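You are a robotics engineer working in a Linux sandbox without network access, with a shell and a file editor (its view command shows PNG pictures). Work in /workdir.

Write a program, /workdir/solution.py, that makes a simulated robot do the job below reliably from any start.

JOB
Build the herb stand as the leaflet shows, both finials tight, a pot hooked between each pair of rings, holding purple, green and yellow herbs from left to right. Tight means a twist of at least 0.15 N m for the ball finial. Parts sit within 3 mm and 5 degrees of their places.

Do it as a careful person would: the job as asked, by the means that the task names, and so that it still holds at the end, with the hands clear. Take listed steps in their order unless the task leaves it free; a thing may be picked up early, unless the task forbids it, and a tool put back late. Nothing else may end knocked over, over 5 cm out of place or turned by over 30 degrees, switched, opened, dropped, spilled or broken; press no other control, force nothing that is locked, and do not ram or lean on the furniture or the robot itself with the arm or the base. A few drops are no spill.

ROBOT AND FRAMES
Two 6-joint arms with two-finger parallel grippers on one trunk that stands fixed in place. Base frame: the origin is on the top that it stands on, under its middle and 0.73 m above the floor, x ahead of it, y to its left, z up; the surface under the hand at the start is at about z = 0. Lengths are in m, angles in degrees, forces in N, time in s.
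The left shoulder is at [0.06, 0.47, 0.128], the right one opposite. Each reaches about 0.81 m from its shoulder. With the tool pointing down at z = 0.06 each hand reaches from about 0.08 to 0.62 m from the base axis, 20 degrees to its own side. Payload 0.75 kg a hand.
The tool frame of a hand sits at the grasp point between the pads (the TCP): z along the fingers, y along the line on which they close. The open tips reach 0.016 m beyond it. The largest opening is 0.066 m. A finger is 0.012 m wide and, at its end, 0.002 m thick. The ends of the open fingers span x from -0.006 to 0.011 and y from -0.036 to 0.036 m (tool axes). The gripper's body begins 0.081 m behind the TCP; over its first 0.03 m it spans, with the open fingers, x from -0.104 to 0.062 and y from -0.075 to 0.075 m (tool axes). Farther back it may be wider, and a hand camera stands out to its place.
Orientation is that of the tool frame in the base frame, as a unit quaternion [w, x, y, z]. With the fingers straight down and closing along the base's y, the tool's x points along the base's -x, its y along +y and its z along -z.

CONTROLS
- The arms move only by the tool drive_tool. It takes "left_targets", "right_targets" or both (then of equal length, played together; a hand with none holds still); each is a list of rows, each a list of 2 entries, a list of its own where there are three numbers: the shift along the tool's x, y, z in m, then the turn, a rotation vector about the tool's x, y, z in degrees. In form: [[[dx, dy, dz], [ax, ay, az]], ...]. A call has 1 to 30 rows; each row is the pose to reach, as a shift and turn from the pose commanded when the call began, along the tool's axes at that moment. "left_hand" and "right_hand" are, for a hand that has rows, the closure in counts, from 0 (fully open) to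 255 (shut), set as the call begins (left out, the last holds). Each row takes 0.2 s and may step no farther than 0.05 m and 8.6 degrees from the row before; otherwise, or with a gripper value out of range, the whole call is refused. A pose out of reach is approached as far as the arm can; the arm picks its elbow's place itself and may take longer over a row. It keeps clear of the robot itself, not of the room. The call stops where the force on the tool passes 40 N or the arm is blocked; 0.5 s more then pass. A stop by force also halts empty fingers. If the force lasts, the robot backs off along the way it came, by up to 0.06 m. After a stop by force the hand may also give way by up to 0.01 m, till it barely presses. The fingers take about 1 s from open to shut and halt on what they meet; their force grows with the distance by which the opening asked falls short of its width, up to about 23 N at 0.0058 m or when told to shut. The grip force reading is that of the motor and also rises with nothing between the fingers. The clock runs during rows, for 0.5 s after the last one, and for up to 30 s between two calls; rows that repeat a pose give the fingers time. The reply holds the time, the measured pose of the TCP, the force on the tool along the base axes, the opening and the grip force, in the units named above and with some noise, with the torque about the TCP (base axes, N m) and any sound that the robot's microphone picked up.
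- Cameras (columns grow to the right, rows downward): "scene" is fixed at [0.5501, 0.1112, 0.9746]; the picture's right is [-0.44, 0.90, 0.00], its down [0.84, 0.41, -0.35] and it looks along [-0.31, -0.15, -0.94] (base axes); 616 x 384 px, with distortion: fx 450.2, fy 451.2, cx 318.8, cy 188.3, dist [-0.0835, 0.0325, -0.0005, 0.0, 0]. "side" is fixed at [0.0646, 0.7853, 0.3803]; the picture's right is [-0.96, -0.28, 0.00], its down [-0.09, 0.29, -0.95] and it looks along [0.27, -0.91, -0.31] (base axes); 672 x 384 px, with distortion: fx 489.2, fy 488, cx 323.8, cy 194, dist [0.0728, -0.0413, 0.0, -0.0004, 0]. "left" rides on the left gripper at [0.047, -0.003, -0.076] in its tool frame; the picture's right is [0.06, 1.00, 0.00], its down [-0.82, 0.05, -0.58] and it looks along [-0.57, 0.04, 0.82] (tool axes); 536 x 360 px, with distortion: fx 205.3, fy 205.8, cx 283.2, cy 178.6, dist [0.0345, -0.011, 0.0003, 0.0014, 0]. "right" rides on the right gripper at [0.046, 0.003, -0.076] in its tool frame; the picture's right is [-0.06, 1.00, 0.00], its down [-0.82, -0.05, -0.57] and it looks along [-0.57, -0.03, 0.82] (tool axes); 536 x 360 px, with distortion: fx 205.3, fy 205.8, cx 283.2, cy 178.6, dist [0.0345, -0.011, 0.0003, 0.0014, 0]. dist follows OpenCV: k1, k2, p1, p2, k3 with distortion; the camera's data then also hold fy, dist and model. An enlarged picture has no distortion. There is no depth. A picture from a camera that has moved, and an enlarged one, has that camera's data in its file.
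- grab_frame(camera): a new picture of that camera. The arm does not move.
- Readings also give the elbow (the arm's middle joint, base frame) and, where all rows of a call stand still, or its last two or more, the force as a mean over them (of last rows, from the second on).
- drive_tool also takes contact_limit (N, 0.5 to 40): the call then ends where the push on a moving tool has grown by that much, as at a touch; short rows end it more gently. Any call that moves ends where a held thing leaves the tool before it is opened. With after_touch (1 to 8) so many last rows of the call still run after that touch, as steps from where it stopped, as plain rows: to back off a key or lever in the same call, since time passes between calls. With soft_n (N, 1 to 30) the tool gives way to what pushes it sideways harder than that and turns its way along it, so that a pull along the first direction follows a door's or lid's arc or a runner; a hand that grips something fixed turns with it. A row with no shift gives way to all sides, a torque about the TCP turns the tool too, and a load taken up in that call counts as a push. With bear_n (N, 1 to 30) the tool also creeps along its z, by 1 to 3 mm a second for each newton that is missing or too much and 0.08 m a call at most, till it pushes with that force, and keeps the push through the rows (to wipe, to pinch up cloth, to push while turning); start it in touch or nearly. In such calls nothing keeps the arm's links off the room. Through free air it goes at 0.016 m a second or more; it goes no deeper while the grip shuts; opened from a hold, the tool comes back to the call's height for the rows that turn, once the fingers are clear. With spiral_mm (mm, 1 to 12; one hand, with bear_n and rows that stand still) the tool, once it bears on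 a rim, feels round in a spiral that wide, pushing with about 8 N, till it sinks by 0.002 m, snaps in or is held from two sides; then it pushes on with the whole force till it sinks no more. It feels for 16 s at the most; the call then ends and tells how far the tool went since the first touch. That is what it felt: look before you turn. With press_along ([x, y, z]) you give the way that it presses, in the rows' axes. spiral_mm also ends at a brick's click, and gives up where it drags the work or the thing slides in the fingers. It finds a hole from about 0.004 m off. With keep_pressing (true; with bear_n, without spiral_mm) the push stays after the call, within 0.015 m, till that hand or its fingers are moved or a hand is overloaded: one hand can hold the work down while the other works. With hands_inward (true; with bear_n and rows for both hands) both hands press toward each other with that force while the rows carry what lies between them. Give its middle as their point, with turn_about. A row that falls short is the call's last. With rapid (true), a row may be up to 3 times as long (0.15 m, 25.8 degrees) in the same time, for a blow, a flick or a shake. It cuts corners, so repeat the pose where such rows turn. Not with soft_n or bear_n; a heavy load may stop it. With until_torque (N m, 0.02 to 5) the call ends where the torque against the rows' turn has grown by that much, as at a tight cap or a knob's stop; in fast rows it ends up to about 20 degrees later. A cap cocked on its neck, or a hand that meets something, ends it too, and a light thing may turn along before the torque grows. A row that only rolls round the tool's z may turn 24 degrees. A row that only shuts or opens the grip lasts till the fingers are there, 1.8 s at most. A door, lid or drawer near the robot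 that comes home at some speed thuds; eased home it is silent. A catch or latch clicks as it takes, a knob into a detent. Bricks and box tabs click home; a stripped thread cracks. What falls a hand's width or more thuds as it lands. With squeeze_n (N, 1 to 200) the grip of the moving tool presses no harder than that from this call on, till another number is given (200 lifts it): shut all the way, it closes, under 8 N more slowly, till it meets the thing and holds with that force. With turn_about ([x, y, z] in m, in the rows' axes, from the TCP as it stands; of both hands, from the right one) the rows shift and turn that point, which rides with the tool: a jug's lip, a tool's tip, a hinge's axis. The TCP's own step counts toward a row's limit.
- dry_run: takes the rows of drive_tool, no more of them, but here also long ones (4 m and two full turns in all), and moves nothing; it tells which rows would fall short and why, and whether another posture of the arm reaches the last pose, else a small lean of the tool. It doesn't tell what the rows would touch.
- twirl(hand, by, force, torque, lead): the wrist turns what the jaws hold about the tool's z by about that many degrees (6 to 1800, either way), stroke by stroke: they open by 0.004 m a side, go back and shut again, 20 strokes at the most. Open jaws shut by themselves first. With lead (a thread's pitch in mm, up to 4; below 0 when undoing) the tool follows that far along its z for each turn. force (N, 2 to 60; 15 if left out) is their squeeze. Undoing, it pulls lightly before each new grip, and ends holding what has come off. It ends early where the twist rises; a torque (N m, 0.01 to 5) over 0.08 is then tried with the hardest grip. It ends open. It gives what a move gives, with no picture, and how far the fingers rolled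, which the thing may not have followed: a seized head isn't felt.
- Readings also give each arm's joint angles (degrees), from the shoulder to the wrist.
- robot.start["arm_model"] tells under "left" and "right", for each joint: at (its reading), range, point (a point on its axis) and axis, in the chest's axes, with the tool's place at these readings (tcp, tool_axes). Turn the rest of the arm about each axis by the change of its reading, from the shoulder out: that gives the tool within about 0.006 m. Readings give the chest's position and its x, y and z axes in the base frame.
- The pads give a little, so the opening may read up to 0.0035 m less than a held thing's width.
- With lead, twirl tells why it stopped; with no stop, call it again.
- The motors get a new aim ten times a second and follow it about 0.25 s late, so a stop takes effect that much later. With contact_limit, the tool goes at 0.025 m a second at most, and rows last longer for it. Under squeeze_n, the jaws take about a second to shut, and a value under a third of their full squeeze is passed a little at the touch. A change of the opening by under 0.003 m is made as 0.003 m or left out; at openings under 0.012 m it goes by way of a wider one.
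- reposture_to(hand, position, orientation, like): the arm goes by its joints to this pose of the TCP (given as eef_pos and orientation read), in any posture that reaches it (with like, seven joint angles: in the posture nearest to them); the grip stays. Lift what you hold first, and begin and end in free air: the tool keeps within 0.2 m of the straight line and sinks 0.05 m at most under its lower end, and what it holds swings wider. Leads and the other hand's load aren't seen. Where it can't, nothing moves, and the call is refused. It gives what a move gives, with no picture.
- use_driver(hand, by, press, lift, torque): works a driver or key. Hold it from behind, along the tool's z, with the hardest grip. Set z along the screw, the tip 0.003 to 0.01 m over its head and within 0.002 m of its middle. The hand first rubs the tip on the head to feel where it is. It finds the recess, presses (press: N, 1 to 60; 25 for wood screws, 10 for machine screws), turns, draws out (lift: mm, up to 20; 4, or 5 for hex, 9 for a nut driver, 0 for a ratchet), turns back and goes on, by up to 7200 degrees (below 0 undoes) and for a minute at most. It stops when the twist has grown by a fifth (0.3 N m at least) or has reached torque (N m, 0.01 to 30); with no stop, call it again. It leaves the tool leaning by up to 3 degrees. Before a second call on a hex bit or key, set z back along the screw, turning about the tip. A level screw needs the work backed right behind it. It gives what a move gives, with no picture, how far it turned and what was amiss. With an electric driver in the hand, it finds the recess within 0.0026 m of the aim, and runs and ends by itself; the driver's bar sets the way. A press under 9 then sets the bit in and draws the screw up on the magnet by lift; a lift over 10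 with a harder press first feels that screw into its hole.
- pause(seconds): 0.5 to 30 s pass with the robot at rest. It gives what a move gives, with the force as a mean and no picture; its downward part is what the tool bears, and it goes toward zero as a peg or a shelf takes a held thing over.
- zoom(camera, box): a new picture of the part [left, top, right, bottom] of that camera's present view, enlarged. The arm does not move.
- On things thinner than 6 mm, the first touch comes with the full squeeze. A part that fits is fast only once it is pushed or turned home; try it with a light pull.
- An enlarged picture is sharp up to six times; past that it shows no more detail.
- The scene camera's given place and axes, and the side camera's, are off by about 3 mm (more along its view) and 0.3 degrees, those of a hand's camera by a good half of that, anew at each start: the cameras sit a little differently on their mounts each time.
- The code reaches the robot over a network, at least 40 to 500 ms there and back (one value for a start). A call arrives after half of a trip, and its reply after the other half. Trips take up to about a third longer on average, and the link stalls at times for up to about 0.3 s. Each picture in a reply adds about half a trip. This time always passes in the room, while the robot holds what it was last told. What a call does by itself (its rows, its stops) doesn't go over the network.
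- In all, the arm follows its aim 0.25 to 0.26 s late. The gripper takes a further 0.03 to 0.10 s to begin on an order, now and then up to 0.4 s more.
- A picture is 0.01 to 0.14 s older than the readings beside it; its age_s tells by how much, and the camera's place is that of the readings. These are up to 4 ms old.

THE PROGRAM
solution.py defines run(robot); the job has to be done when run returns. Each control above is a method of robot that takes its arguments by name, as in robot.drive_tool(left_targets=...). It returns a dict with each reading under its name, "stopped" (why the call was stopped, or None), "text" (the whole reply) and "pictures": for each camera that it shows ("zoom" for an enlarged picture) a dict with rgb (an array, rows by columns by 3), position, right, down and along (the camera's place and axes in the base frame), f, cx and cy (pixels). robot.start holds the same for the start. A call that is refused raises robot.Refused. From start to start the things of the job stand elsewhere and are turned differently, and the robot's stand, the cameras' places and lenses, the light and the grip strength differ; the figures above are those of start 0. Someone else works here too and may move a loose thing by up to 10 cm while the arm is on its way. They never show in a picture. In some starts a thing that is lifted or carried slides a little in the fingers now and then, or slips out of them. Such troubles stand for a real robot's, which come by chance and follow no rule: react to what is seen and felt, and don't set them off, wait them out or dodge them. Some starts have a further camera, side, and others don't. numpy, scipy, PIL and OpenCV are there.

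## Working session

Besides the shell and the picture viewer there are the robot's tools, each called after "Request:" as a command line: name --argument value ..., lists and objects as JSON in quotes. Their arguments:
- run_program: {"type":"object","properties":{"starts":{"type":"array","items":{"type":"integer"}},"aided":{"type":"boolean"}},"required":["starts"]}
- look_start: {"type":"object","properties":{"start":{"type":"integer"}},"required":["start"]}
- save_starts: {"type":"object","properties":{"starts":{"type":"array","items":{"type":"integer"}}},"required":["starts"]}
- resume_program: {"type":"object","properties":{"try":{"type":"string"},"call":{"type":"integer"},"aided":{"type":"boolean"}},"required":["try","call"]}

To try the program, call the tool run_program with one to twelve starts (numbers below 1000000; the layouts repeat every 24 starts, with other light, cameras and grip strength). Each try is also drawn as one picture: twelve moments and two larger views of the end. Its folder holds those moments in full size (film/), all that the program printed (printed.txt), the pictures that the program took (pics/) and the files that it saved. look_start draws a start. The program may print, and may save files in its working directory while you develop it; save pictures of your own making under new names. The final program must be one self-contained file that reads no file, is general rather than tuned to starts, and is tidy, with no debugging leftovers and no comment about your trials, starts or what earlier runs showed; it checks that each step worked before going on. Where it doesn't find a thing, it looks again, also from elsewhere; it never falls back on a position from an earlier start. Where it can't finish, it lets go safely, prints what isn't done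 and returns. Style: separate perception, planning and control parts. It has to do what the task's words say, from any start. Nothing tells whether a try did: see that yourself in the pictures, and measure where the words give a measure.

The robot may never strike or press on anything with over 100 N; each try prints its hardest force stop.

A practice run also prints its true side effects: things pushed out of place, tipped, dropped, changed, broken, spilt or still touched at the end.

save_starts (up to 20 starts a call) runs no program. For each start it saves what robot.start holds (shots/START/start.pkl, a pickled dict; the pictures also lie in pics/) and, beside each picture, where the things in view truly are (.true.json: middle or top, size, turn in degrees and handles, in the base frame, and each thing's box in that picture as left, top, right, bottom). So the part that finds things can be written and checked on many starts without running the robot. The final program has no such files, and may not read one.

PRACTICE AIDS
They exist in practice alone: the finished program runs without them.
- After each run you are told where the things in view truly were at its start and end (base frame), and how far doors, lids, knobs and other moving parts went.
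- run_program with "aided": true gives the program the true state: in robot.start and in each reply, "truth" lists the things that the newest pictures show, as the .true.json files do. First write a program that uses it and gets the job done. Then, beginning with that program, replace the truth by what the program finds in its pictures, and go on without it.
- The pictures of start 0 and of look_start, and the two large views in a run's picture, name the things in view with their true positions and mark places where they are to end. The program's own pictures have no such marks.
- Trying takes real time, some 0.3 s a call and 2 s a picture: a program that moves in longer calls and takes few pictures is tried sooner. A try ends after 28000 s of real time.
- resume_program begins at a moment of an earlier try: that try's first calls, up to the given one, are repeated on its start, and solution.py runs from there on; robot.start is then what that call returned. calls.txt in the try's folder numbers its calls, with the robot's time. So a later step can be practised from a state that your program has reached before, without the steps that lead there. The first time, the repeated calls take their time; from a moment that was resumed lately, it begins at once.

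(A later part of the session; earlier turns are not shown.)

```bash
cd /workdir && cat src/e_fit.py
```

```text
# ======================================================================================
# Perception: pictures, and fitting the outlines of known shapes to them
# ======================================================================================

TONE_COLOURS = np.array([[32, 30, 30], [140, 82, 55], [185, 182, 180], [200, 165, 112], [140, 138, 140], [175, 125, 45],
                         [190, 190, 192], [110, 110, 112], [70, 52, 40], [70, 75, 50], [190, 187, 185],
                         [150, 140, 135], [0, 0, 0]], float)
EDGE_NOISE = 0.7
ROUGHNESS = np.where(np.arange(UNKNOWN + 1) == LEAF, 2.0, 0.1) * MM


def contrast_tables():
    """For each tone against each other: the step in log colour, its direction, and whether it may go either way."""
    step = np.log(TONE_COLOURS[None] + 14) - np.log(TONE_COLOURS[:, None] + 14)
    size, way, either = np.linalg.norm(step, axis=2), unit(step), np.zeros(step.shape[:2], bool)
    for bright, other in itertools.product((STEEL, RIM), (WHITE, STEEL, HOLLOW, PAPER, PALE)):
        if (bright, other) != (RIM, HOLLOW):
            for pair in ((bright, other), (other, bright)):
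                either[pair], size[pair], way[pair] = True, 0.6, unit([1, 1, 1])
    size[UNKNOWN] = size[:, UNKNOWN] = size[[BROWN, WHITE, PINE, BRASS], PALE] = size[STEEL, STEEL] = 0
    size[PAPER, [PALE, WHITE]] = 0
    size[np.ix_([BLACK, CLAY, LEAF], [BLACK, CLAY, LEAF])] = 0
    return size, way, either


CONTRAST, CONTRAST_WAY, EITHER_WAY = contrast_tables()


class View:
    """A picture together with the node of the camera that took it."""

    def __init__(self, picture, camera):
        self.rgb = np.asarray(picture["rgb"], np.float32)
        self.camera = camera
        self.f = np.array([picture["f"], picture.get("fy", picture["f"])], float)
        self.centre = np.array([picture["cx"], picture["cy"]], float)
        self.dist = np.array(picture.get("dist", np.zeros(5)), float)
        self.size = np.array(self.rgb.shape[1::-1], float)
        self.smooth = cv2.GaussianBlur(self.rgb, (0, 0), 0.6)

    def project(self, points):
        """Pixels of points in the world, and their depths."""
        p = apply(inverse(self.camera.world), points)
        depth = p[..., 2]
        xy = np.clip(p[..., :2] / np.maximum(depth, 1e-4)[..., None], -1.9, 1.9)
        x, y = xy[..., 0], xy[..., 1]
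        k1, k2, p1, p2, k3 = self.dist
        r2 = np.minimum(x * x + y * y, 3.2)
        gain = 1 + r2 * (k1 + r2 * (k2 + r2 * k3))
        bent = np.stack([x * gain + 2 * p1 * x * y + p2 * (r2 + 2 * x * x),
                         y * gain + p1 * (r2 + 2 * y * y) + 2 * p2 * x * y], -1)
        return bent * self.f + self.centre, depth

    def inside(self, pixels, margin=0.0):
        return np.all((pixels >= margin) & (pixels <= self.size - 1 - margin), axis=-1)

    def ray(self, pixel):
        """The direction in the world in which a pixel looks."""
        k = np.array([[self.f[0], 0, self.centre[0]], [0, self.f[1], self.centre[1]], [0, 0, 1]])
        xy = cv2.undistortPoints(np.array(pixel, float).reshape(-1, 1, 2), k, self.dist)[:, 0]
        rays = unit(np.c_[xy, np.ones(len(xy))]) @ self.camera.world[:3, :3].T
        return rays.reshape(np.shape(pixel)[:-1] + (3,))

    def sample(self, pixels, image=None):
        grid = np.asarray(pixels, np.float32)
        flat = grid.reshape(-1, 2)
        flat = np.concatenate([flat, np.zeros((-len(flat) % 512, 2), np.float32)]).reshape(-1, 512, 2)
        image = self.smooth if image is None else image
        got = cv2.remap(image, flat, None, cv2.INTER_LINEAR, borderMode=cv2.BORDER_REPLICATE)
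        return got.reshape((-1,) + image.shape[2:])[:grid.size // 2].reshape(grid.shape[:-1] + image.shape[2:])


class Outline:
    """Points on the outlines that a view should show, with the contrast expected at each."""

    def __init__(self, view, bodies, watched, spacing=4.0, most=260):
        self.view = view
        eye = view.camera.world[:3, 3]
        found = [self._silhouette(body, eye, spacing, most) for body in watched]
        self.bodies = list(watched)
        self.owner = np.concatenate([np.full(len(f[0]), k) for k, f in enumerate(found)])
        self.points, self.outward, self.tone = (np.concatenate(a) for a in zip(*found))
        world, outward = self._world()
        reach = np.linalg.norm(world - eye, axis=1)
        step = outward * (reach * 1.5 / view.f[0])[:, None]
        n = len(world)
        rays = unit(np.concatenate([world - 0.25 * step, world + step, world + 2.2 * step]) - eye)
        depth, tone = cast(eye, rays, bodies)
        beyond = tone[n:2 * n]
        keep = (depth[:n] > reach - 0.006) & (tone[:n] == self.tone) & (depth[n:2 * n] > reach - 0.004)
        keep &= (beyond == tone[2 * n:]) & (CONTRAST[self.tone, beyond] > 0)
        self.beyond, self.slop = beyond, np.hypot(1, ROUGHNESS[self.tone] * view.f[0] / reach / EDGE_NOISE)
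        self._select(keep)

    def _select(self, keep):
        for name in ("owner", "points", "outward", "tone", "beyond", "slop"):
            setattr(self, name, getattr(self, name)[keep])

    def _silhouette(self, body, eye, spacing, most):
        shape, world = body.shape, body.world
        o = apply(inverse(world), eye)
        front = shape.planes[:, :3] @ o + shape.planes[:, 3] > 0
        edges = np.flatnonzero((front[shape.edge_faces[:, 0]] != front[shape.edge_faces[:, 1]]) & shape.edge_shown)
        a, b = shape.edge_ends[edges, 0], shape.edge_ends[edges, 1]
        near = np.maximum(np.minimum(np.linalg.norm(a - o, axis=1), np.linalg.norm(b - o, axis=1)), 0.05)
        near = np.minimum(near, np.maximum(np.linalg.norm((a + b) / 2 - o, axis=1), 0.05))
        count = np.linalg.norm(np.cross(b - a, unit((a + b) / 2 - o)), axis=1) / near * self.view.f[0] / spacing
        total = np.concatenate([[0], np.cumsum(np.minimum(count, 600))])
        marks = np.arange(0.5, total[-1])
        k = np.searchsorted(total, marks) - 1
        share = (marks - total[k]) / (total[k + 1] - total[k])
        points = a[k] + (b - a)[k] * share[:, None]
        pixels, depth = self.view.project(apply(world, points))
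        seen = np.flatnonzero((depth > 0.02) & self.view.inside(pixels, 3))
        seen = seen[np.linspace(0, len(seen) - 1, min(len(seen), most * shape.richness)).astype(int)]
        k, points = k[seen], points[seen]
        solid = shape.edge_solid[edges[k]]
        outward = unit(np.cross(a[k] - o, b[k] - o))
        outward *= np.sign(np.sum(outward * (points - shape.centres[solid]), 1))[:, None]
        return points, outward, shape.tones[solid]

    def _world(self):
        points, outward = np.zeros_like(self.points), np.zeros_like(self.points)
        for k, body in enumerate(self.bodies):
            mine, world = self.owner == k, body.world
            points[mine] = apply(world, self.points[mine])
            outward[mine] = self.outward[mine] @ world[:3, :3].T
        return points, outward

    def linearise(self, free):
        """Pixels, normals, and how each point moves along its normal with each free node's twist.

        A normal is one pixel long, or longer where the outline is rough.
        """
        world, outward = self._world()
        pixels, depth = self.view.project(world)
        eps = 1e-5
        flow = np.stack([(self.view.project(world + eps * axis)[0] - pixels) / eps for axis in np.eye(3)], -1)
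        along = np.cross(outward, world - self.view.camera.world[:3, 3])
        tangent = unit(np.einsum("nij,nj->ni", flow, along))
        normal = np.c_[tangent[:, 1], -tangent[:, 0]]
        normal *= np.sign(np.einsum("ni,nij,nj->n", normal, flow, outward))[:, None]
        gain = np.einsum("ni,nij->nj", normal, flow)
        jacobian = np.zeros((len(world), 6 * len(free)))
        carriers = self.view.camera.chain()
        for k, node in enumerate(free):
            moves = np.array([float(node in b.chain()) for b in self.bodies]) - float(node in carriers)
            t = node.world
            block = np.c_[gain @ t[:3, :3], np.cross(world - t[:3, 3], gain) @ t[:3, :3]]
            jacobian[:, 6 * k:6 * k + 6] = block * moves[self.owner][:, None]
        return pixels, normal * self.slop[:, None], jacobian / self.slop[:, None]

    def profiles(self, pixels, normal, reach):
        """Along each normal, in halves of its length: the slope of the colour, and how like an outline it is."""
        offsets = np.arange(-2 * reach - 2, 2 * reach + 3) * 0.5
        spots = pixels[:, None] + normal[:, None] * offsets[None, :, None]
        side = np.c_[normal[:, 1], -normal[:, 0]][:, None] * 0.8
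        colour = (self.view.sample(spots + side) + self.view.sample(spots - side)) / 2
        way = CONTRAST_WAY[self.tone, self.beyond]
        slope = np.einsum("nkc,nc->nk", colour[:, 3:-1] - colour[:, 1:-3], way)
        logs = np.log(colour + 14)
        jump = np.einsum("nkc,nc->nk", logs[:, 4:] - logs[:, :-4], way)
        either = EITHER_WAY[self.tone, self.beyond]
        slope[either], jump[either] = np.abs(slope[either]), np.abs(jump[either])
        like = np.clip(jump / (0.36 * CONTRAST[self.tone, self.beyond])[:, None], 0, 1.0)
        return slope, like * self.view.inside(spots[:, 2:-2], 1)


class Fit:
    """Adjusts the free nodes until the watched shapes' outlines lie on the edges in the views."""

    def __init__(self, views, bodies, free, watched=None):
        self.views, self.bodies, self.free = views, bodies, free
        self.watched = [b for b in (bodies if watched is None else watched) if b.shape.edge_shown.any()]
        self.start = [n.local.copy() for n in free]
        self.prior = np.zeros((6 * len(free),) * 2)
        for k, node in enumerate(free):
            self.prior[6 * k:6 * k + 6, 6 * k:6 * k + 6] = node.cov + 1e-14 * np.eye(6)
        self.cov = self.prior
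        self.matched, self.expected = {}, {}

    def _offset(self):
        return np.concatenate([twist_to(s, n.local) for s, n in zip(self.start, self.free)])

    def _move(self, step):
        for k, node in enumerate(self.free):
            node.local = nudge(node.local, step[6 * k:6 * k + 6])

    def _outlines(self, spacing):
        outlines = [Outline(v, self.bodies, self.watched, spacing) for v in self.views]
        return [o for o in outlines if len(o.points)]

    def search(self, width=1.0, reach=36, draws=1500):
        """A coarse random search within the prior, for a start that is many pixels off."""
        rng = np.random.default_rng(0)
        jacobians, likes = [], []
        for outline in self._outlines(7.0):
            pixels, normal, jacobian = outline.linearise(self.free)
            jacobians.append(jacobian)
            likes.append(outline.profiles(pixels, normal, reach)[1])
        if not jacobians:
            return self
        jacobian, like = np.concatenate(jacobians).astype(np.float32), np.concatenate(likes).astype(np.float32)
        rows = np.arange(len(like))[None] * like.shape[1]
        offset, precision = self._offset(), np.linalg.inv(self.prior)
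        mean, cov = np.zeros(len(offset)), self.prior * width ** 2
        for _ in range(7):
            blur = np.clip(0.3 * math.sqrt(np.median(np.sum(jacobian @ cov * jacobian, 1))), 0.7, 6)
            wide = cv2.dilate(like, np.ones((1, 2 * int(blur) + 1), np.uint8))
            wide = cv2.GaussianBlur(wide, (int(12 * blur) | 1, 1), 2 * blur)
            steps = mean + rng.standard_normal((draws, len(mean))) @ np.linalg.cholesky(cov + 1e-14 * np.eye(len(mean))).T
            steps[0] = mean
            index = np.clip(2 * (steps.astype(np.float32) @ jacobian.T + reach) + 0.5, 0, like.shape[1] - 1).astype(int)
            total = steps + offset
            score = wide.ravel()[rows + index].sum(1) - 0.7 * np.sum(total @ precision * total, 1)
            elite = steps[np.argsort(-score)[:draws // 30]]
            mean, cov = elite.mean(0), 1.5 * np.cov(elite.T) + 0.02 * cov
        self._move(mean)
        return self

    def refine(self, reaches=(6, 4, 3, 2)):
        precision = np.linalg.inv(self.prior)
        for round_, reach in enumerate(reaches):
            if round_ != len(reaches) - 1 or round_ == 0:
                outlines = self._outlines(4.0)
            if not outlines:
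                return self
            parts = [self._measure(o, reach) for o in outlines]
            jacobian, miss, trust = (np.concatenate(a) for a in zip(*parts))
            offset = self._offset()
            step = np.zeros(len(offset))
            for limit in np.geomspace(reach + 1, max(0.45 * reach, 1.2), 5):
                left = miss - jacobian @ step
                weight = trust * np.clip(1 - (left / limit) ** 2, 0, 1) ** 2 / EDGE_NOISE ** 2
                information = jacobian.T @ (jacobian * weight[:, None]) + precision
                step = np.linalg.solve(information, jacobian.T @ (weight * miss) - precision @ offset)
            self._move(step)
        self.cov = np.linalg.inv(information)
        self.left, self.trust, self.outlines = miss - jacobian @ step, trust, outlines
        good = (trust > 0.25) & (np.abs(self.left) < 1.2)
        owner = np.concatenate([o.owner for o in outlines])
        self.expected = {b: int(np.sum(owner == k)) for k, b in enumerate(self.watched)}
        self.matched = {b: int(np.sum(good[owner == k])) for k, b in enumerate(self.watched)}
        return self

    def _measure(self, outline, reach):
        pixels, normal, jacobian = outline.linearise(self.free)
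        slope, like = outline.profiles(pixels, normal, reach + 1)
        offsets = np.arange(-2 * reach - 2, 2 * reach + 3) * 0.5
        peak = np.zeros(slope.shape, bool)
        peak[:, 1:-1] = (slope[:, 1:-1] >= slope[:, :-2]) & (slope[:, 1:-1] > slope[:, 2:])
        merit = peak * like * np.sqrt(np.maximum(slope, 0)) * np.exp(-0.5 * (offsets / (reach + 1)) ** 2)
        k = np.clip(merit.argmax(1), 1, len(offsets) - 2)
        n = np.arange(len(k))
        before, at, after = slope[n, k - 1], slope[n, k], slope[n, k + 1]
        fine = np.clip(0.5 * (before - after) / np.minimum(before - 2 * at + after, -1e-6), -1, 1)
        return jacobian, offsets[k] + 0.5 * fine, like[n, k] * (merit[n, k] > 0)

    def share(self, bodies=None):
        """The part of the expected outline that was found."""
        bodies = self.watched if bodies is None else bodies
        expected = sum(self.expected.get(b, 0) for b in bodies)
        return sum(self.matched.get(b, 0) for b in bodies) / max(expected, 1)

    def merit(self, body):
        """Outline points found, less a part of those that were missed."""
        return 1.7 * self.matched.get(body, 0) - 0.7 * self.expected.get(body, 0)

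    def cov_of(self, node):
        k = 6 * self.free.index(node)
        return self.cov[k:k + 6, k:k + 6]

    def undo(self):
        for node, start in zip(self.free, self.start):
            node.local = start.copy()
```

```bash
cd /workdir && cat src/f_eyes.py
```

```text
def hue_maps(view, bodies):
    """How well each pixel goes with each hue, leaving out what known things cover."""
    columns, rows = view.size.astype(int)
    grid = np.stack(np.meshgrid(np.arange(1, columns, 3), np.arange(1, rows, 3)), -1)
    tone = cast(view.camera.world[:3, 3], view.ray(grid).reshape(-1, 3), bodies)[1].reshape(grid.shape[:2])
    coarse = view.sample(grid)
    paper = coarse[tone == WHITE] if np.sum(tone == WHITE) > 60 else coarse.reshape(-1, 3)
    paper = paper[paper.min(1) >= np.percentile(paper.min(1), 50 if np.sum(tone == WHITE) > 60 else 90)]
    colour = (view.smooth + 4) / (np.median(paper, 0) + 4).astype(np.float32)
    r, g, b = np.moveaxis(np.log(colour), -1, 0)
    light = colour.max(-1)

    def above(value, low, high):
        return np.clip((value - low) / (high - low), 0, 1)

    maps = {"purple": above(b - g, 0.15, 0.35), "yellow": above(g - b, 0.6, 0.8) * above(g - r, -0.3, -0.2) * above(light, 0.4, 0.6),
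            "green": above(g - r, 0.0, 0.15) * above(g - b, 0.15, 0.35), "dark": above(light, 0.6, 0.42),
            "brown": above(r - g, 0.15, 0.25) * above(light, 0.25, 0.35) * above(light, 1.0, 0.85), "brass": above(r - b, 0.5, 0.8),
            "grey": above(np.abs(r - b), 0.3, 0.2) * above(light, 0.85, 0.55) * above(light, 0.1, 0.2)}
    maps["leaf"] = np.maximum.reduce([maps["purple"], maps["yellow"], maps["green"]])
    maps["leaf"] = np.maximum(cv2.dilate(maps["leaf"], np.ones((2, 2), np.uint8)), 0.4 * maps["dark"])
    bare = np.isin(tone, (WHITE, PINE, BROWN)).astype(np.uint8)
    bare = cv2.resize(bare, None, fx=3, fy=3, interpolation=cv2.INTER_NEAREST)
    bare = np.pad(bare, ((0, 2), (0, 2)), "edge")[:rows, :columns]
    return {hue: (image * bare).astype(np.float32) for hue, image in maps.items()}


def stencil(view, kind, placed):
    """Masks of a kind's hues and of a halo round them, and where its middle lies in them."""
    pixels, depth = view.project(apply(placed, np.vstack([kind.shape.points, kind.shape.middle])))
    halo = max(2, int(round(0.005 * view.f[0] / depth[-1])))
    corner = np.round(pixels[-1] - pixels.min(0)).astype(int) + halo + 1
    pixels = pixels - pixels[-1] + corner
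    label = np.zeros(np.ceil(pixels.max(0)[::-1]).astype(int) + halo + 2, np.uint8)
    first = np.cumsum([0] + [len(s.points) for s in kind.shape.solids])
    for k in np.argsort([-depth[a:b].mean() for a, b in zip(first, first[1:])]):
        hull = cv2.convexHull(np.round(pixels[first[k]:first[k + 1]] * 8).astype(np.int32))
        cv2.fillConvexPoly(label, hull, int(kind.shape.tones[k]) + 1, shift=3)
    masks = {hue: np.isin(label, [t + 1 for t, h in kind.hues.items() if h == hue]) for hue in set(kind.hues.values())}
    inner = np.logical_or.reduce(list(masks.values()))
    ring = (cv2.dilate(inner.astype(np.uint8), np.ones((2 * halo + 1,) * 2, np.uint8)) > 0) & ~inner
    return masks, ring, corner


def sweep(view, kind, maps, floor, near, radius):
    """Poses, best first, at which a kind's silhouette covers its hues and is ringed by others."""
    eye, found = view.camera.world[:3, 3], []
    tile, pad = int(min(view.f[0] * 0.16, view.size[0] / 2)), int(view.size.max())
    hues = sorted(set(kind.hues.values()))
    maps = {hue: np.pad(maps[hue], (pad, pad + tile)) for hue in hues}
    any_hue = np.maximum.reduce(list(maps.values()))

    def land(pixel, rest):
        ray, height = view.ray(pixel), apply(rest, kind.shape.middle)[2]
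        spot = eye + ray * (height - eye[2]) / min(ray[2], -1e-3)
        return eye + ray * (height + floor(spot, kind) - eye[2]) / min(ray[2], -1e-3)

    def put(rest, yaw, spot):
        turned = pose(rotation=turn(Z, yaw)) @ rest
        return shifted(turned, spot - apply(turned, kind.shape.middle))

    for left, top in itertools.product(range(0, int(view.size[0]), tile), range(0, int(view.size[1]), tile)):
        if any_hue[pad + top:pad + top + tile, pad + left:pad + left + tile].sum() < 8:
            continue
        for rest, headings in zip(kind.rests, kind.headings):
            spot = land((left + tile / 2, top + tile / 2), rest)
            away = np.linalg.norm(spot - eye)
            if np.linalg.norm((spot - near)[:2]) > radius + 0.15 * away or spot[2] > eye[2] - 0.2 * away or away < 0.1:
                continue
            for yaw in headings:
                masks, ring, corner = stencil(view, kind, put(rest, yaw, spot))
                if max(ring.shape) > pad:
                    continue
                x, y = pad + left - corner[0], pad + top - corner[1]
                window = np.s_[y:y + tile + ring.shape[0] - 1, x:x + tile + ring.shape[1] - 1]
                total = sum(mask.sum() for mask in masks.values())
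                score = sum(cv2.matchTemplate(maps[hue][window], np.float32(mask / total), cv2.TM_CCORR) for hue, mask in masks.items())
                score = score - 0.8 * cv2.matchTemplate(any_hue[window], np.float32(ring / ring.sum()), cv2.TM_CCORR)
                for _ in range(2):
                    _, best, _, at = cv2.minMaxLoc(score)
                    cv2.circle(score, at, min(ring.shape) // 2, 0, -1)
                    if best > 0.2:
                        found.append((best, rest, yaw, (left + at[0], top + at[1])))
    kept = []
    for best, rest, yaw, pixel in sorted(found, key=lambda f: -f[0])[:400]:
        spot = land(pixel, rest)
        on_table = np.all(spot[:2] > TABLE.low[:2]) and np.all(spot[:2] < TABLE.high[:2])
        rivals = [k for k in kept if np.linalg.norm((k[2] - spot)[:2]) < 0.03]
        if on_table and np.linalg.norm((spot - near)[:2]) < radius and len(rivals) < 4:
            if not any(k[3] is rest and abs(wrap(k[4] - yaw)) < 25 for k in rivals):
                kept.append((best, put(rest, yaw, spot), spot, rest, yaw))
    return [k[:2] for k in kept]


def recognise(views, kind, guesses, bodies):
    """Fits a kind from each guessed pose; gives the best part and how well it fits, from 0 to 1."""
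    best, best_merit, best_share = None, -np.inf, 0.0
    for guess in guesses:
        part = Part(kind, guess)
        part.doubt_on_floor(4, 3 if kind in RAILS else 12, rocking=2)
        fit = Fit(views, bodies + [part], [part], [part]).search(draws=600).refine((5, 3, 2))
        if fit.expected.get(part, 0) >= 15 and fit.merit(part) > best_merit:
            best, best_merit, best_share = part, fit.merit(part), fit.share()
    if kind is POTS and best is not None and len(guesses) < 6:
        return recognise(views, kind, [best.local @ pose(rotation=turn(Z, a)) for a in range(0, 360, 20)], bodies)
    return best, best_share


def bloom(view, maps, part):
    """The shares of purple and of yellow in a herb's foliage."""
    pixels = view.project(apply(part.world, lathe([(8, 90), (14, 80), (14, 70), (4, 96)]) * MM))[0]
    return {hue: float(view.sample(pixels, maps[hue]).mean()) for hue in ("purple", "yellow")}


def has_rings(view, maps, rail):
    """Whether brass shows on a rail's bar at most of the places where the round rail has its rings."""
    bar = np.array([[(0, s * y + d, 3) for d in np.arange(-4, 4.1, 0.5)] for s in BOTH for y in RINGS]) * MM
    return np.sum(view.sample(view.project(apply(rail.world, bar))[0], maps["brass"]).max(1) > 0.5) >= 4


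class Eyes:
    """Takes pictures and keeps the world's model in step with them."""

    SURE = 0.6

    def __init__(self, robot, world):
        self.robot, self.world, self.whole = robot, world, {}
        for name, picture in robot.start["pictures"].items():
            camera = world.limbs[name].camera if name in HANDS else Node(camera_pose(picture), spread(3.5, 0.35))
            self.whole[name] = View(picture, camera)

    def shoot(self, camera, around=None):
        """A new view from a camera, enlarged round some points if they are given."""
        whole = self.whole[camera]
        if around is None:
            picture = self.robot.grab_frame(camera=camera)["pictures"][camera]
        else:
            pixels = np.clip(whole.project(around)[0], 0, whole.size)
            size = whole.size * np.clip(np.max((np.ptp(pixels, axis=0) + 14) / whole.size), 1 / 6, 0.9)
            corner = np.clip((pixels.min(0) + pixels.max(0) - size) / 2, 0, whole.size - size)
            picture = self.robot.zoom(camera=camera, box=np.round(np.r_[corner, corner + size]).astype(int).tolist())["pictures"]["zoom"]
        if camera in HANDS:
            self.world.limbs[camera].note_camera(camera_pose(picture))
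        return View(picture, whole.camera)

    def faces(self, camera, point):
        """Whether a point lies well within a camera's picture."""
        pixel, depth = self.whole[camera].project(point)
        return depth > 0.03 and self.whole[camera].inside(pixel, 8)

    def find_mounts(self):
        """Finds where each hand's camera really sits, from the fingers in its first picture."""
        for hand, limb in self.world.limbs.items():
            fit = Fit([self.whole[hand]], list(limb.fingers.values()), [limb.camera]).search().refine()
            if fit.share() < 0.5:
                fit.undo()

    def find_board(self, camera):
        """Looks for the foot on its board, and makes the board the anchor."""
        world, view = self.world, self.shoot(camera)
        bodies = world.bodies()
        mover = world.limbs[camera].hand if camera in HANDS else view.camera
        best, best_share = None, self.SURE
        for _, guess in sweep(view, FOOT_KIND, hue_maps(view, bodies), world.floor, X * 0.3, 0.3)[:4]:
            board = Node(pose(guess[:3, 3] * [1, 1, 0], turn(Z, wrap(heading(guess[:3, 0]), 180))), spread((9, 9, 0), (0, 0, 3)), shape=BOARD)
            foot = Node(np.eye(4), spread((2, 2, 0), (0, 0, 0.5)), board, FOOT)
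            fit = Fit([view], bodies + [board, foot], [board, mover], [board, foot]).search().search(0.3).refine()
            if fit.share() > best_share:
                best, best_share = (board, foot, mover.local), fit.share()
            mover.local = fit.start[1]
        if best:
            world.board, world.foot = best[:2]
            if camera not in HANDS:
                mover.local, mover.cov = best[2], spread(1.0, 0.08)
        return best is not None

    def find_leaflet(self, views):
        world, best, best_merit = self.world, None, 20
        for x, y in itertools.product((0.24, 0.28), np.arange(-0.15, 0.16, 0.05)):
            leaflet = Node(world.board.world @ pose((x, y, 0)), spread((15, 25, 0), (0, 0.5, 3)), shape=LEAFLET)
            fit = Fit(views, world.bodies() + [leaflet], [leaflet], [leaflet]).search(draws=600).refine((5, 3, 2))
            if fit.merit(leaflet) > best_merit:
                best, best_merit = leaflet, fit.merit(leaflet)
        world.leaflet = best
        return best is not None

    def orient(self, views, mover):
        """Moves a hand or a fixed camera till the board and the foot lie right in its views."""
        world = self.world
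        marks, start, rng = [world.board, world.foot], mover.local, np.random.default_rng(0)
        best, best_matched, best_share = start, 0, 0.0
        for attempt in range(10):
            mover.local = start
            fit = Fit(views, world.bodies(), [mover], marks)
            mover.local = nudge(start, rng.multivariate_normal(np.zeros(6), mover.cov) * min(attempt, 1.5))
            fit.search(1.0 if attempt < 3 else 2.0).refine((6, 4, 3))
            if sum(fit.matched.values()) > best_matched:
                best, best_matched, best_share = mover.local, sum(fit.matched.values()), fit.share()
            if best_share > 0.72 or sum(fit.expected.values()) < 30:
                break
        found = best_share > 0.45 and best_matched >= 25
        mover.local = best if found else start
        return found

    def look(self, hands, focus=(), close_ups=()):
        """Looks with the hands' cameras, and enlarged round points with any camera.

        Corrects the hands, the cameras and the parts in focus, and gives the parts that were seen.
        """
        world = self.world
        limbs = [world.limbs[hand] for hand in hands]
        views = [self.shoot(hand) for hand in hands] + [self.shoot(camera, points) for camera, points in close_ups]
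        cameras = list({self.whole[camera].camera for camera, _ in close_ups if camera not in HANDS})
        before = {node: node.local for node in [limb.hand for limb in limbs] + list(focus)}
        for limb, view in zip(limbs, views):
            self.orient([view], limb.hand)
        seen = [part for part in focus if self.follow(views, part)]
        free = [limb.hand for limb in limbs] + seen
        world.foot.cov = spread((0.3, 0.3, 0), (0, 0, 0.05))
        fit = Fit(views, world.bodies(), free + cameras + [world.foot], [world.board, world.foot] + seen)
        fit.start[:len(free)] = [before[node] for node in free]
        fit.refine((4, 3, 2))
        for limb in limbs:
            limb.learn(limb.hand.local, fit.cov_of(limb.hand))
        for part in seen:
            part.cov = fit.cov_of(part)
        for camera in cameras:
            camera.cov = fit.cov_of(camera) + spread(0.1, 0.005)
        return seen

    def follow(self, views, part):
        """Fits a part near where it is thought to be; leaves it as it was if it isn't there."""
        start = part.local
        for width in (1.0, 2.5):
            fit = Fit(views, self.world.bodies(), [part], [part]).search(width).refine((6, 4, 3))
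            if fit.share() > self.SURE and fit.matched[part] >= 12:
                return True
            part.local = start
        return False

    def presence(self, camera, part):
        """The share of a part's outline that an enlarged picture shows where it should be; None if it is hidden."""
        view = self.shoot(camera, part.corners())
        fit = Fit([view], self.world.bodies([part]) + [part], [part], [part]).search(draws=300).refine((5, 3, 2))
        fit.undo()
        return fit.share() if fit.expected.get(part, 0) >= 30 else None

    def follow_foot(self, camera):
        """Finds the foot anew if it has been pushed over the board."""
        world, foot = self.world, self.world.foot
        view = self.shoot(camera, apply(foot.world, FOOT.points * 1.3))
        foot.cov = spread((4, 4, 0), (0, 0, 1.5))
        fit = Fit([view], world.bodies(), [foot, view.camera], [world.board, foot]).search().refine()
        found = foot.local
        fit.undo()
        distance, angle = apart(foot.local, found)
        if fit.share([foot]) > self.SURE and (distance > 0.002 or angle > 0.7):
            foot.local = found

    def spot(self, camera, view, kind, count, near, radius):
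        """Finds up to so many more parts of a kind in a view, each checked in an enlarged picture."""
        world, found, tries = self.world, [], 0
        guesses = [guess for _, guess in sweep(view, kind, hue_maps(view, world.bodies()), world.floor, near, radius)]
        while guesses and len(found) < count and tries < count + 5:
            middle, tries = apply(guesses[0], kind.shape.middle), tries + 1
            here = [np.linalg.norm((apply(g, kind.shape.middle) - middle)[:2]) < 0.025 for g in guesses]
            rivals, guesses = list(itertools.compress(guesses, here))[:2], [g for g, h in zip(guesses, here) if not h]
            points = apply(rivals[0], kind.shape.points)
            close = self.shoot(camera, np.concatenate([points, middle + np.kron([[1], [-1]], np.eye(3)) * 0.05]))
            maps = hue_maps(close, world.bodies())
            rivals += [g for _, g in sweep(close, kind, maps, world.floor, middle, 0.02 if kind in RAILS else 0.035)[:3]]
            part, share = recognise([close], kind, rivals, world.bodies())
            if share > self.SURE and (kind not in RAILS or has_rings(close, maps, part) == (kind is ROUND_RAILS)):
                part.bloom = bloom(close, maps, part) if kind is HERBS else None
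                world.parts.append(part)
                found.append(part)
                guesses = [g for g in guesses if clearance(apply(g, kind.shape.middle)[None], 0.0, [part]) > 0.012]
        return found
```

```bash
cd /workdir && cat src/g_plan.py
```

```text
# ======================================================================================
# Planning: room to move, grasps, and ways
# ======================================================================================

BLADE_SKIN = Shape([Solid(BLADE, BLACK)]).skin(7 * MM)
FINGER_SKIN = np.concatenate([BLADE_SKIN, Shape([hidden(KNUCKLE)]).skin(16 * MM)])
PALM_SKIN = PALM.skin(28 * MM)
ROOMY, RUNG = 0.03, 0.015


def box_distance(points, low, high):
    return np.linalg.norm(np.maximum(np.maximum(low - points, points - high), 0), axis=-1)


def clearance(points, radii, bodies, most=ROOMY):
    """For each set of balls, the least distance to any of the bodies, up to a limit."""
    flat, radii = points.reshape(-1, 3), np.broadcast_to(radii, points.shape[:-1]).ravel()
    gap = np.full(len(flat), most)
    for body in bodies:
        radius = radii + body.margin
        world, reach = body.world, most + radius.max()
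        corners = apply(world, body.shape.points)
        low, high = corners.min(0) - reach, corners.max(0) + reach
        near = np.flatnonzero(flat[:, 2] < high[2])
        near = near[np.all((flat[near] > low) & (flat[near] < high), 1)]
        local = apply(inverse(world), flat[near])
        for solid in body.shape.solids if len(near) else ():
            rough = box_distance(local, solid.low, solid.high)
            close = rough - radius[near] < gap[near]
            depth = (local[close] @ solid.planes[:, :3].T + solid.planes[:, 3]).max(1)
            which = near[close]
            gap[which] = np.minimum(gap[which], np.where(depth > 0, np.maximum(depth, rough[close]), depth) - radius[which])
    return gap.reshape(points.shape[:-1]).min(-1)


def arm_balls(limb, q, gap, load=None):
    """Balls that cover the arm for each set of joint readings; their radii hold the safety margins."""
    finger = FINGER_SKIN + Y * gap / 2
    points = np.concatenate([finger, finger * [1, -1, 1], PALM_SKIN] + ([] if load is None else [load]))
    radii = np.interp(points[:, 2], [-0.09, -0.04, 0.01], [0.010, 0.005, 0.001])
    radii[len(points) - (0 if load is None else len(load)):] = 0
    tool = limb.true_pose(q)
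    points = points @ np.swapaxes(tool[:, :3, :3], 1, 2) + tool[:, None, :3, 3]
    elbow, wrist = limb.elbow_and_wrist(q)
    forearm = elbow[:, None] + np.linspace(0, 1, 6)[:, None] * (wrist - elbow)[:, None]
    return np.concatenate([points, forearm], 1), np.concatenate([radii, [0.078, 0.06, 0.055, 0.055, 0.055, 0.055]])


def line(a, b, step=0.01):
    """Poses on the straight way from one pose to another, the first left out."""
    distance, angle = apart(a, b)
    count, twist = max(1, math.ceil(distance / step), math.ceil(angle / 4)), twist_to(a, b)
    return np.array([nudge(a, twist * (k + 1) / count) for k in range(count)])


def standoff(kind, grasp):
    """How far the tool has to draw back from a grasp for its fingers to be well clear of the thing."""
    points = apply(inverse(grasp.tool), kind.skin)
    return FINGER_TIP + 0.02 - points[np.abs(points[:, 0]) < 0.035, 2].min()


class Place:
    """A pose for a part, with the shifts from it by which the part comes in or goes out."""

    def __init__(self, at, way=(Z * 0.03,), upright_tool=False):
        self.at, self.way, self.upright_tool = at, list(way), upright_tool


class Seat:
    """Where a part belongs: a pose in the axes of another thing.

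    Its gates are the heights over that pose at which the part passes an opening, each with the
    aim that this takes (both in mm). Its mates are the parts that have those openings. A part
    is through a gate when it has sunk past it by the entry depth.
    """

    entry = 0.003

    def __init__(self, name, kind, base, at, gates, mates=(), colour=None):
        self.name, self.kind, self.base, self.local = name, kind, base, pose(np.array(at) * MM)
        self.gates, self.mates, self.colour = np.array(gates) * MM, list(mates), colour
        self.top = self.gates[0, 0] + 0.014
        self.part, self.spin = None, np.eye(4)

    def where(self):
        return self.base.world @ self.local

    def shift(self, height):
        """From the seat to where the part is at a height on its way in."""
        return Z * height

    def above(self, height):
        return shifted(self.where() @ self.spin, self.shift(height))

    def height(self, part):
        """How far each of a part's key points is over its place."""
        return (apply(part.world, part.kind.keys) - apply(self.above(0), part.kind.keys))[:, 2]

    def holds(self, part):
        """Whether a part sits in its place; a herb's ragged outline allows only a rougher measure."""
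        distance = np.linalg.norm(part.middle - apply(self.above(0), part.shape.middle))
        angle = angle_between(part.world[:3, 2], self.where()[:3, 2]) if part.kind.round else apart(part.world, self.above(0))[1]
        return max(distance / 0.003, angle / 5) < (3 if part.kind is HERBS else 1)

    def place(self):
        return Place(self.where(), [self.shift(self.top), self.shift(self.top / 2)], self.kind is FINIALS)


class RailSeat(Seat):
    """A rail's place: across the tops of the posts."""

    def where(self):
        a, b = (apply(post.world, Z * (SHOULDER + 10) * MM) * [1, 1, 0] for post in self.mates)
        return pose((a + b) / 2, turn(Z, heading(a - b) - 90)) @ self.local


class StudSeat(Seat):
    """A finial's place: upright under the top of a post's stud."""

    entry = 0.0015

    def where(self):
        return pose(apply(self.base.world, Z * STUD_TOP * MM)) @ self.local


class HookSeat(Seat):
    """A pot's place on the round rail. The pot comes from the robot's side and meets the rail with the flare of its hook."""

    def where(self):
        return pose(self.base.world[:3, 3], turn(Z, wrap(heading(self.base.world[:3, 1]) - 90, 180))) @ self.local

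    def shift(self, height):
        return Z * height - self.where()[:3, 0] * np.interp(height, [0.004, 0.012, 0.024, 0.031], [0, 0.0014, 0.0014, 0.012])


class Planner:
    """Chooses hands, grasps and ways. It shuns the hands and grasps that are listed as failures."""

    def __init__(self, world):
        self.world, self.failures = world, []

    def obstacles(self, hand, but=(), other_arm=True):
        world = self.world
        others = world.limbs[OTHER[hand]].bodies if other_arm else []
        return world.things(list(but) + [world.limbs[hand].held]) + [world.walls] + others

    def room(self, hand, tools, gap, obstacles, most=0.012):
        """For each tool pose, the joints' slack in degrees and the clearance, which is below zero if out of reach."""
        limb = self.world.limbs[hand]
        q = limb.joints_for(tools)
        slack, clear = limb.kin.slack(q), np.full(len(q), -1.0)
        if np.any(slack > 0):
            clear[slack > 0] = clearance(*arm_balls(limb, q[slack > 0], gap), obstacles, most)
        return slack, clear

    def rate(self, part, place, hands=HANDS, grasps=None, spare=1.0):
        """The merit of holding a part at a place, for each hand and grasp, with the best of its symmetric turns.

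        With less to spare, poses nearer to the joints' limits and to other things will do.
        """
        kind, rated = part.kind, {}
        for hand in hands:
            obstacles = self.obstacles(hand, [part], other_arm=False)
            for grasp in grasps or kind.grasps:
                tools = place.at @ kind.spins @ grasp.tool
                tilt = np.arccos(np.clip(-tools[:, 2, 2], -1, 1)) / DEG
                left = np.flatnonzero((tilt < (5 if place.upright_tool else 78 - 10 * spare)) & (np.abs(tools[:, 2, 1]) < 0.45))
                merit = -(tilt / 45) ** 2 - grasp.cost - (self.world.limbs[hand].joints_for(tools)[:, 5] / 240) ** 2
                slack, clear = np.full(len(tools), 15.0), np.full(len(tools), 0.012)
                back = standoff(kind, grasp)
                stations = [tools] + [tools @ pose(-Z * d) for d in (back, back / 2)] + [pose(shift) @ tools for shift in place.way]
                for station in stations:
                    if len(left):
                        s, c = self.room(hand, station[left], grasp.opening, obstacles)
                        slack[left], clear[left] = np.minimum(slack[left], s), np.minimum(clear[left], c)
                        left = left[(s > 2.5 * spare) & (c > 0.003 * (spare - 1))]
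                if len(left):
                    merit = merit + slack / 15 + clear / 0.012 - 1.5 * self.failures.count((hand, grasp))
                    best = left[np.argmax(merit[left])]
                    rated[hand, grasp] = (merit[best], kind.spins[best])
        return rated

    def spin_for(self, hand, place):
        """The best symmetric turn at a place for the part that a hand holds, as it now lies in the fingers; None if none will do."""
        part = self.world.limbs[hand].held
        hold = copy.copy(part.grasp)
        hold.tool = inverse(part.local)
        return self.rate(part, place, [hand], [hold], spare=0).get((hand, hold), (None, None))[1]

    def free_spots(self, part):
        """Places where a part can be put down for a new grasp, those with the most room first."""
        world, kind, spots = self.world, part.kind, []
        others = [b for b in world.things([part]) if b is not world.table]
        for x, y in itertools.product((-0.145, -0.12, -0.1, -0.22, 0.11), np.arange(-0.3, 0.31, 0.05)):
            at = apply(world.board.world, (x, y, 0))
            floors = {world.floor(at + 0.04 * d, kind) for d in (X, -X, Y, -Y)}
            if len(floors) == 1:
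                at[2] = floors.pop()
                low = clearance((at + Z * 0.012 + lathe([(24, 0)], sides=10) * MM)[None], 0.0, others, 0.004)[0]
                around = clearance((at + Z * 0.15)[None, None], 0.0, [b for b in others if b is not world.board], 0.3)[0]
                wide = clearance((at + Z * 0.04)[None, None], 0.0, [b for b in others if b is not world.board], 0.15)[0]
                if low > 0.0035 and wide > 0.055:
                    spots.append((wide + 0.5 * around - 0.15 * abs(y), at))
        kept = []
        for _, at in sorted(spots, key=lambda s: -s[0]):
            if all(np.linalg.norm(at - other) > 0.06 for other in kept):
                kept.append(at)
        return kept[:4]

    def relays(self, part, rest):
        kind = part.kind
        yaws = [0] if kind.round and rest[2, 2] > 0.9 else range(0, 360, 45)
        for at, yaw in itertools.product(self.free_spots(part), yaws):
            turned = pose(rotation=turn(Z, yaw)) @ rest
            yield Place(shifted(turned, at - apply(turned, kind.shape.middle) * [1, 1, 0]))

    def resting_places(self, part):
        """Where a held part can be set aside: a rail on its bearers, other parts on a free spot."""
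        if part.kind in RAILS:
            for x in (-0.154, -0.096, -0.125):
                place = self.world.board.world @ pose((x, 0, BEARER_TOP * MM + 0.006))
                if clearance(apply(place, part.kind.skin)[None], 0.0, self.world.loose())[0] > 0.01:
                    yield Place(place)
        else:
            for rest in part.kind.rests:
                yield from self.relays(part, rest)

    def route(self, part, start, goal):
        """The first leg of the best way for a part: hand, grasp, and the place to bring it to.

        Where no one grasp serves at both ends, the part is put down on the way, twice at the most.
        """
        def link(a, b):
            return max(((a[key][0] + b[key][0], key) for key in a if key in b), key=lambda m: m[0], default=None)

        here, there = self.rate(part, start), self.rate(part, goal)
        direct = link(here, there)
        if direct or not here or not there:
            return (*direct[1], goal) if direct else None
        upright = [(place, self.rate(part, place)) for place in self.relays(part, part.kind.rests[0])]
        upright = [(place, rated, link(rated, there)[0]) for place, rated in upright if link(rated, there)]
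        legs = [(link(here, rated), rest, place) for place, rated, rest in upright if link(here, rated)]
        if not legs and start.at[2, 2] < 0.5:
            for place in self.relays(part, min(part.kind.rests, key=lambda r: abs(r[2, 2] - start.at[2, 2]))):
                rated = self.rate(part, place)
                onward = [link(rated, second)[0] for _, second, _ in upright if link(rated, second)]
                if onward and link(here, rated):
                    legs.append((link(here, rated), max(onward), place))
        if not legs:
            return None
        first, _, place = max(legs, key=lambda leg: leg[0][0] + leg[1])
        return (*first[1], place)

    def vantages(self, hand, points, but=()):
        """Tool poses, best first, from which a free hand sees some points well, and across the other hand's view."""
        world, target, tools = self.world, points.mean(0), []
        limb, other = world.limbs[hand], world.limbs[OTHER[hand]]
        for yaw, away, slope, aside in itertools.product(range(0, 360, 15), (0.17, 0.22, 0.28), (28, 42), (28, 42)):
            axes = pointing_down(yaw, aside + slope - 90)
            tools.append(pose(target - turn(Z, yaw) @ turn(Y, slope) @ X * away - axes @ limb.camera.local[:3, 3], axes))
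        tools = np.array(tools)
        slack, clear = self.room(hand, tools, WIDEST, self.obstacles(hand), 0.02)
        screens = [b for b in world.things([world.foot, world.board, world.table, *but]) + other.bodies]
        rated = []
        for tool in tools[(slack > 4) & (clear > 0.018)]:
            eye = apply(tool, limb.camera.local[:3, 3])
            seen = np.mean(cast(eye, unit(points - eye), screens)[0] > np.linalg.norm(points - eye, axis=1))
            across = abs(math.sin((heading(target - eye) - heading(target - other.camera.world[:3, 3])) * DEG))
            rated.append((2 * seen + 0.6 * across - 3 * np.linalg.norm(target - eye) - (limb.joints_for(tool)[5] / 200) ** 2, tool))
        return [tool for _, tool in sorted(rated, key=lambda r: -r[0])]

    def ladder(self, limb, end, clear_of):
        """Joint readings that rise from a tool pose as far as there is room: straight up, or aslant where that gets higher."""
        outward, best = unit((end[:3, 3] - limb.kin.shoulder) * [1, 1, 0]), []
        heights = np.arange(0, 0.3, RUNG)
        for slant in (0 * outward, -0.6 * outward, 0.8 * outward, np.cross(Z, outward), np.cross(outward, Z)):
            rungs = limb.joints_for(np.array([shifted(end, (Z + slant) * h) for h in heights]))
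            clear = clear_of(rungs)
            least = np.minimum(clear[0] - 0.002 + 0.1 * heights, 0.01) if slant.any() else min(clear[0] - 0.002, 0.002)
            count = 1 + int(np.cumprod(((limb.kin.slack(rungs) > 0) & (clear > least))[1:]).sum())
            if not len(best) or count > len(best) + 2:
                best = rungs[:count]
            if end[2, 3] + RUNG * len(best) > 0.27:
                break
        return best

    def way_to(self, hand, goal, gap, but=()):
        """Joint readings that lead to a tool pose: up, across and down, as low as leaves room. None if there is no way."""
        limb = self.world.limbs[hand]
        obstacles, start = self.obstacles(hand, but), limb.hand.world
        load = None if limb.held is None else apply(limb.held.local, limb.held.kind.skin)

        def clear_of(q):
            return clearance(*arm_balls(limb, q, gap, load), obstacles)

        ends = [self.ladder(limb, end, clear_of) for end in (start, goal)]
        if limb.kin.slack(ends[1][0]) < 0 or clear_of(ends[1][:1])[0] < -0.004:
            return None
        best, best_clear = None, 0.002
        for height in np.arange(min(start[2, 3], goal[2, 3]), max(start[2, 3], goal[2, 3]) + 0.25, 2 * RUNG):
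            up, down = (rungs[:max(1, round((height - end[2, 3]) / RUNG) + 1)] for rungs, end in zip(ends, (start, goal)))
            for via in ([], [np.r_[up[-1][0], -8, 75, 0, 100, up[-1][5]], np.r_[down[-1][0], -8, 75, 0, 100, down[-1][5]]]):
                corners = [up[-1], *via, down[-1]]
                across = np.concatenate([np.linspace(a, b, 2 + int(np.max(np.abs(b - a) / [1.5, 1.5, 1.5, 4, 4, 6])))
                                         for a, b in zip(corners, corners[1:])])
                clear = clear_of(across).min()
                clear = min(clear, 0.01 + clear / 4) if via else clear
                if clear > best_clear:
                    best, best_clear = [up, across, down[::-1]], clear
                if clear >= 0.02:
                    return best
        return best
```

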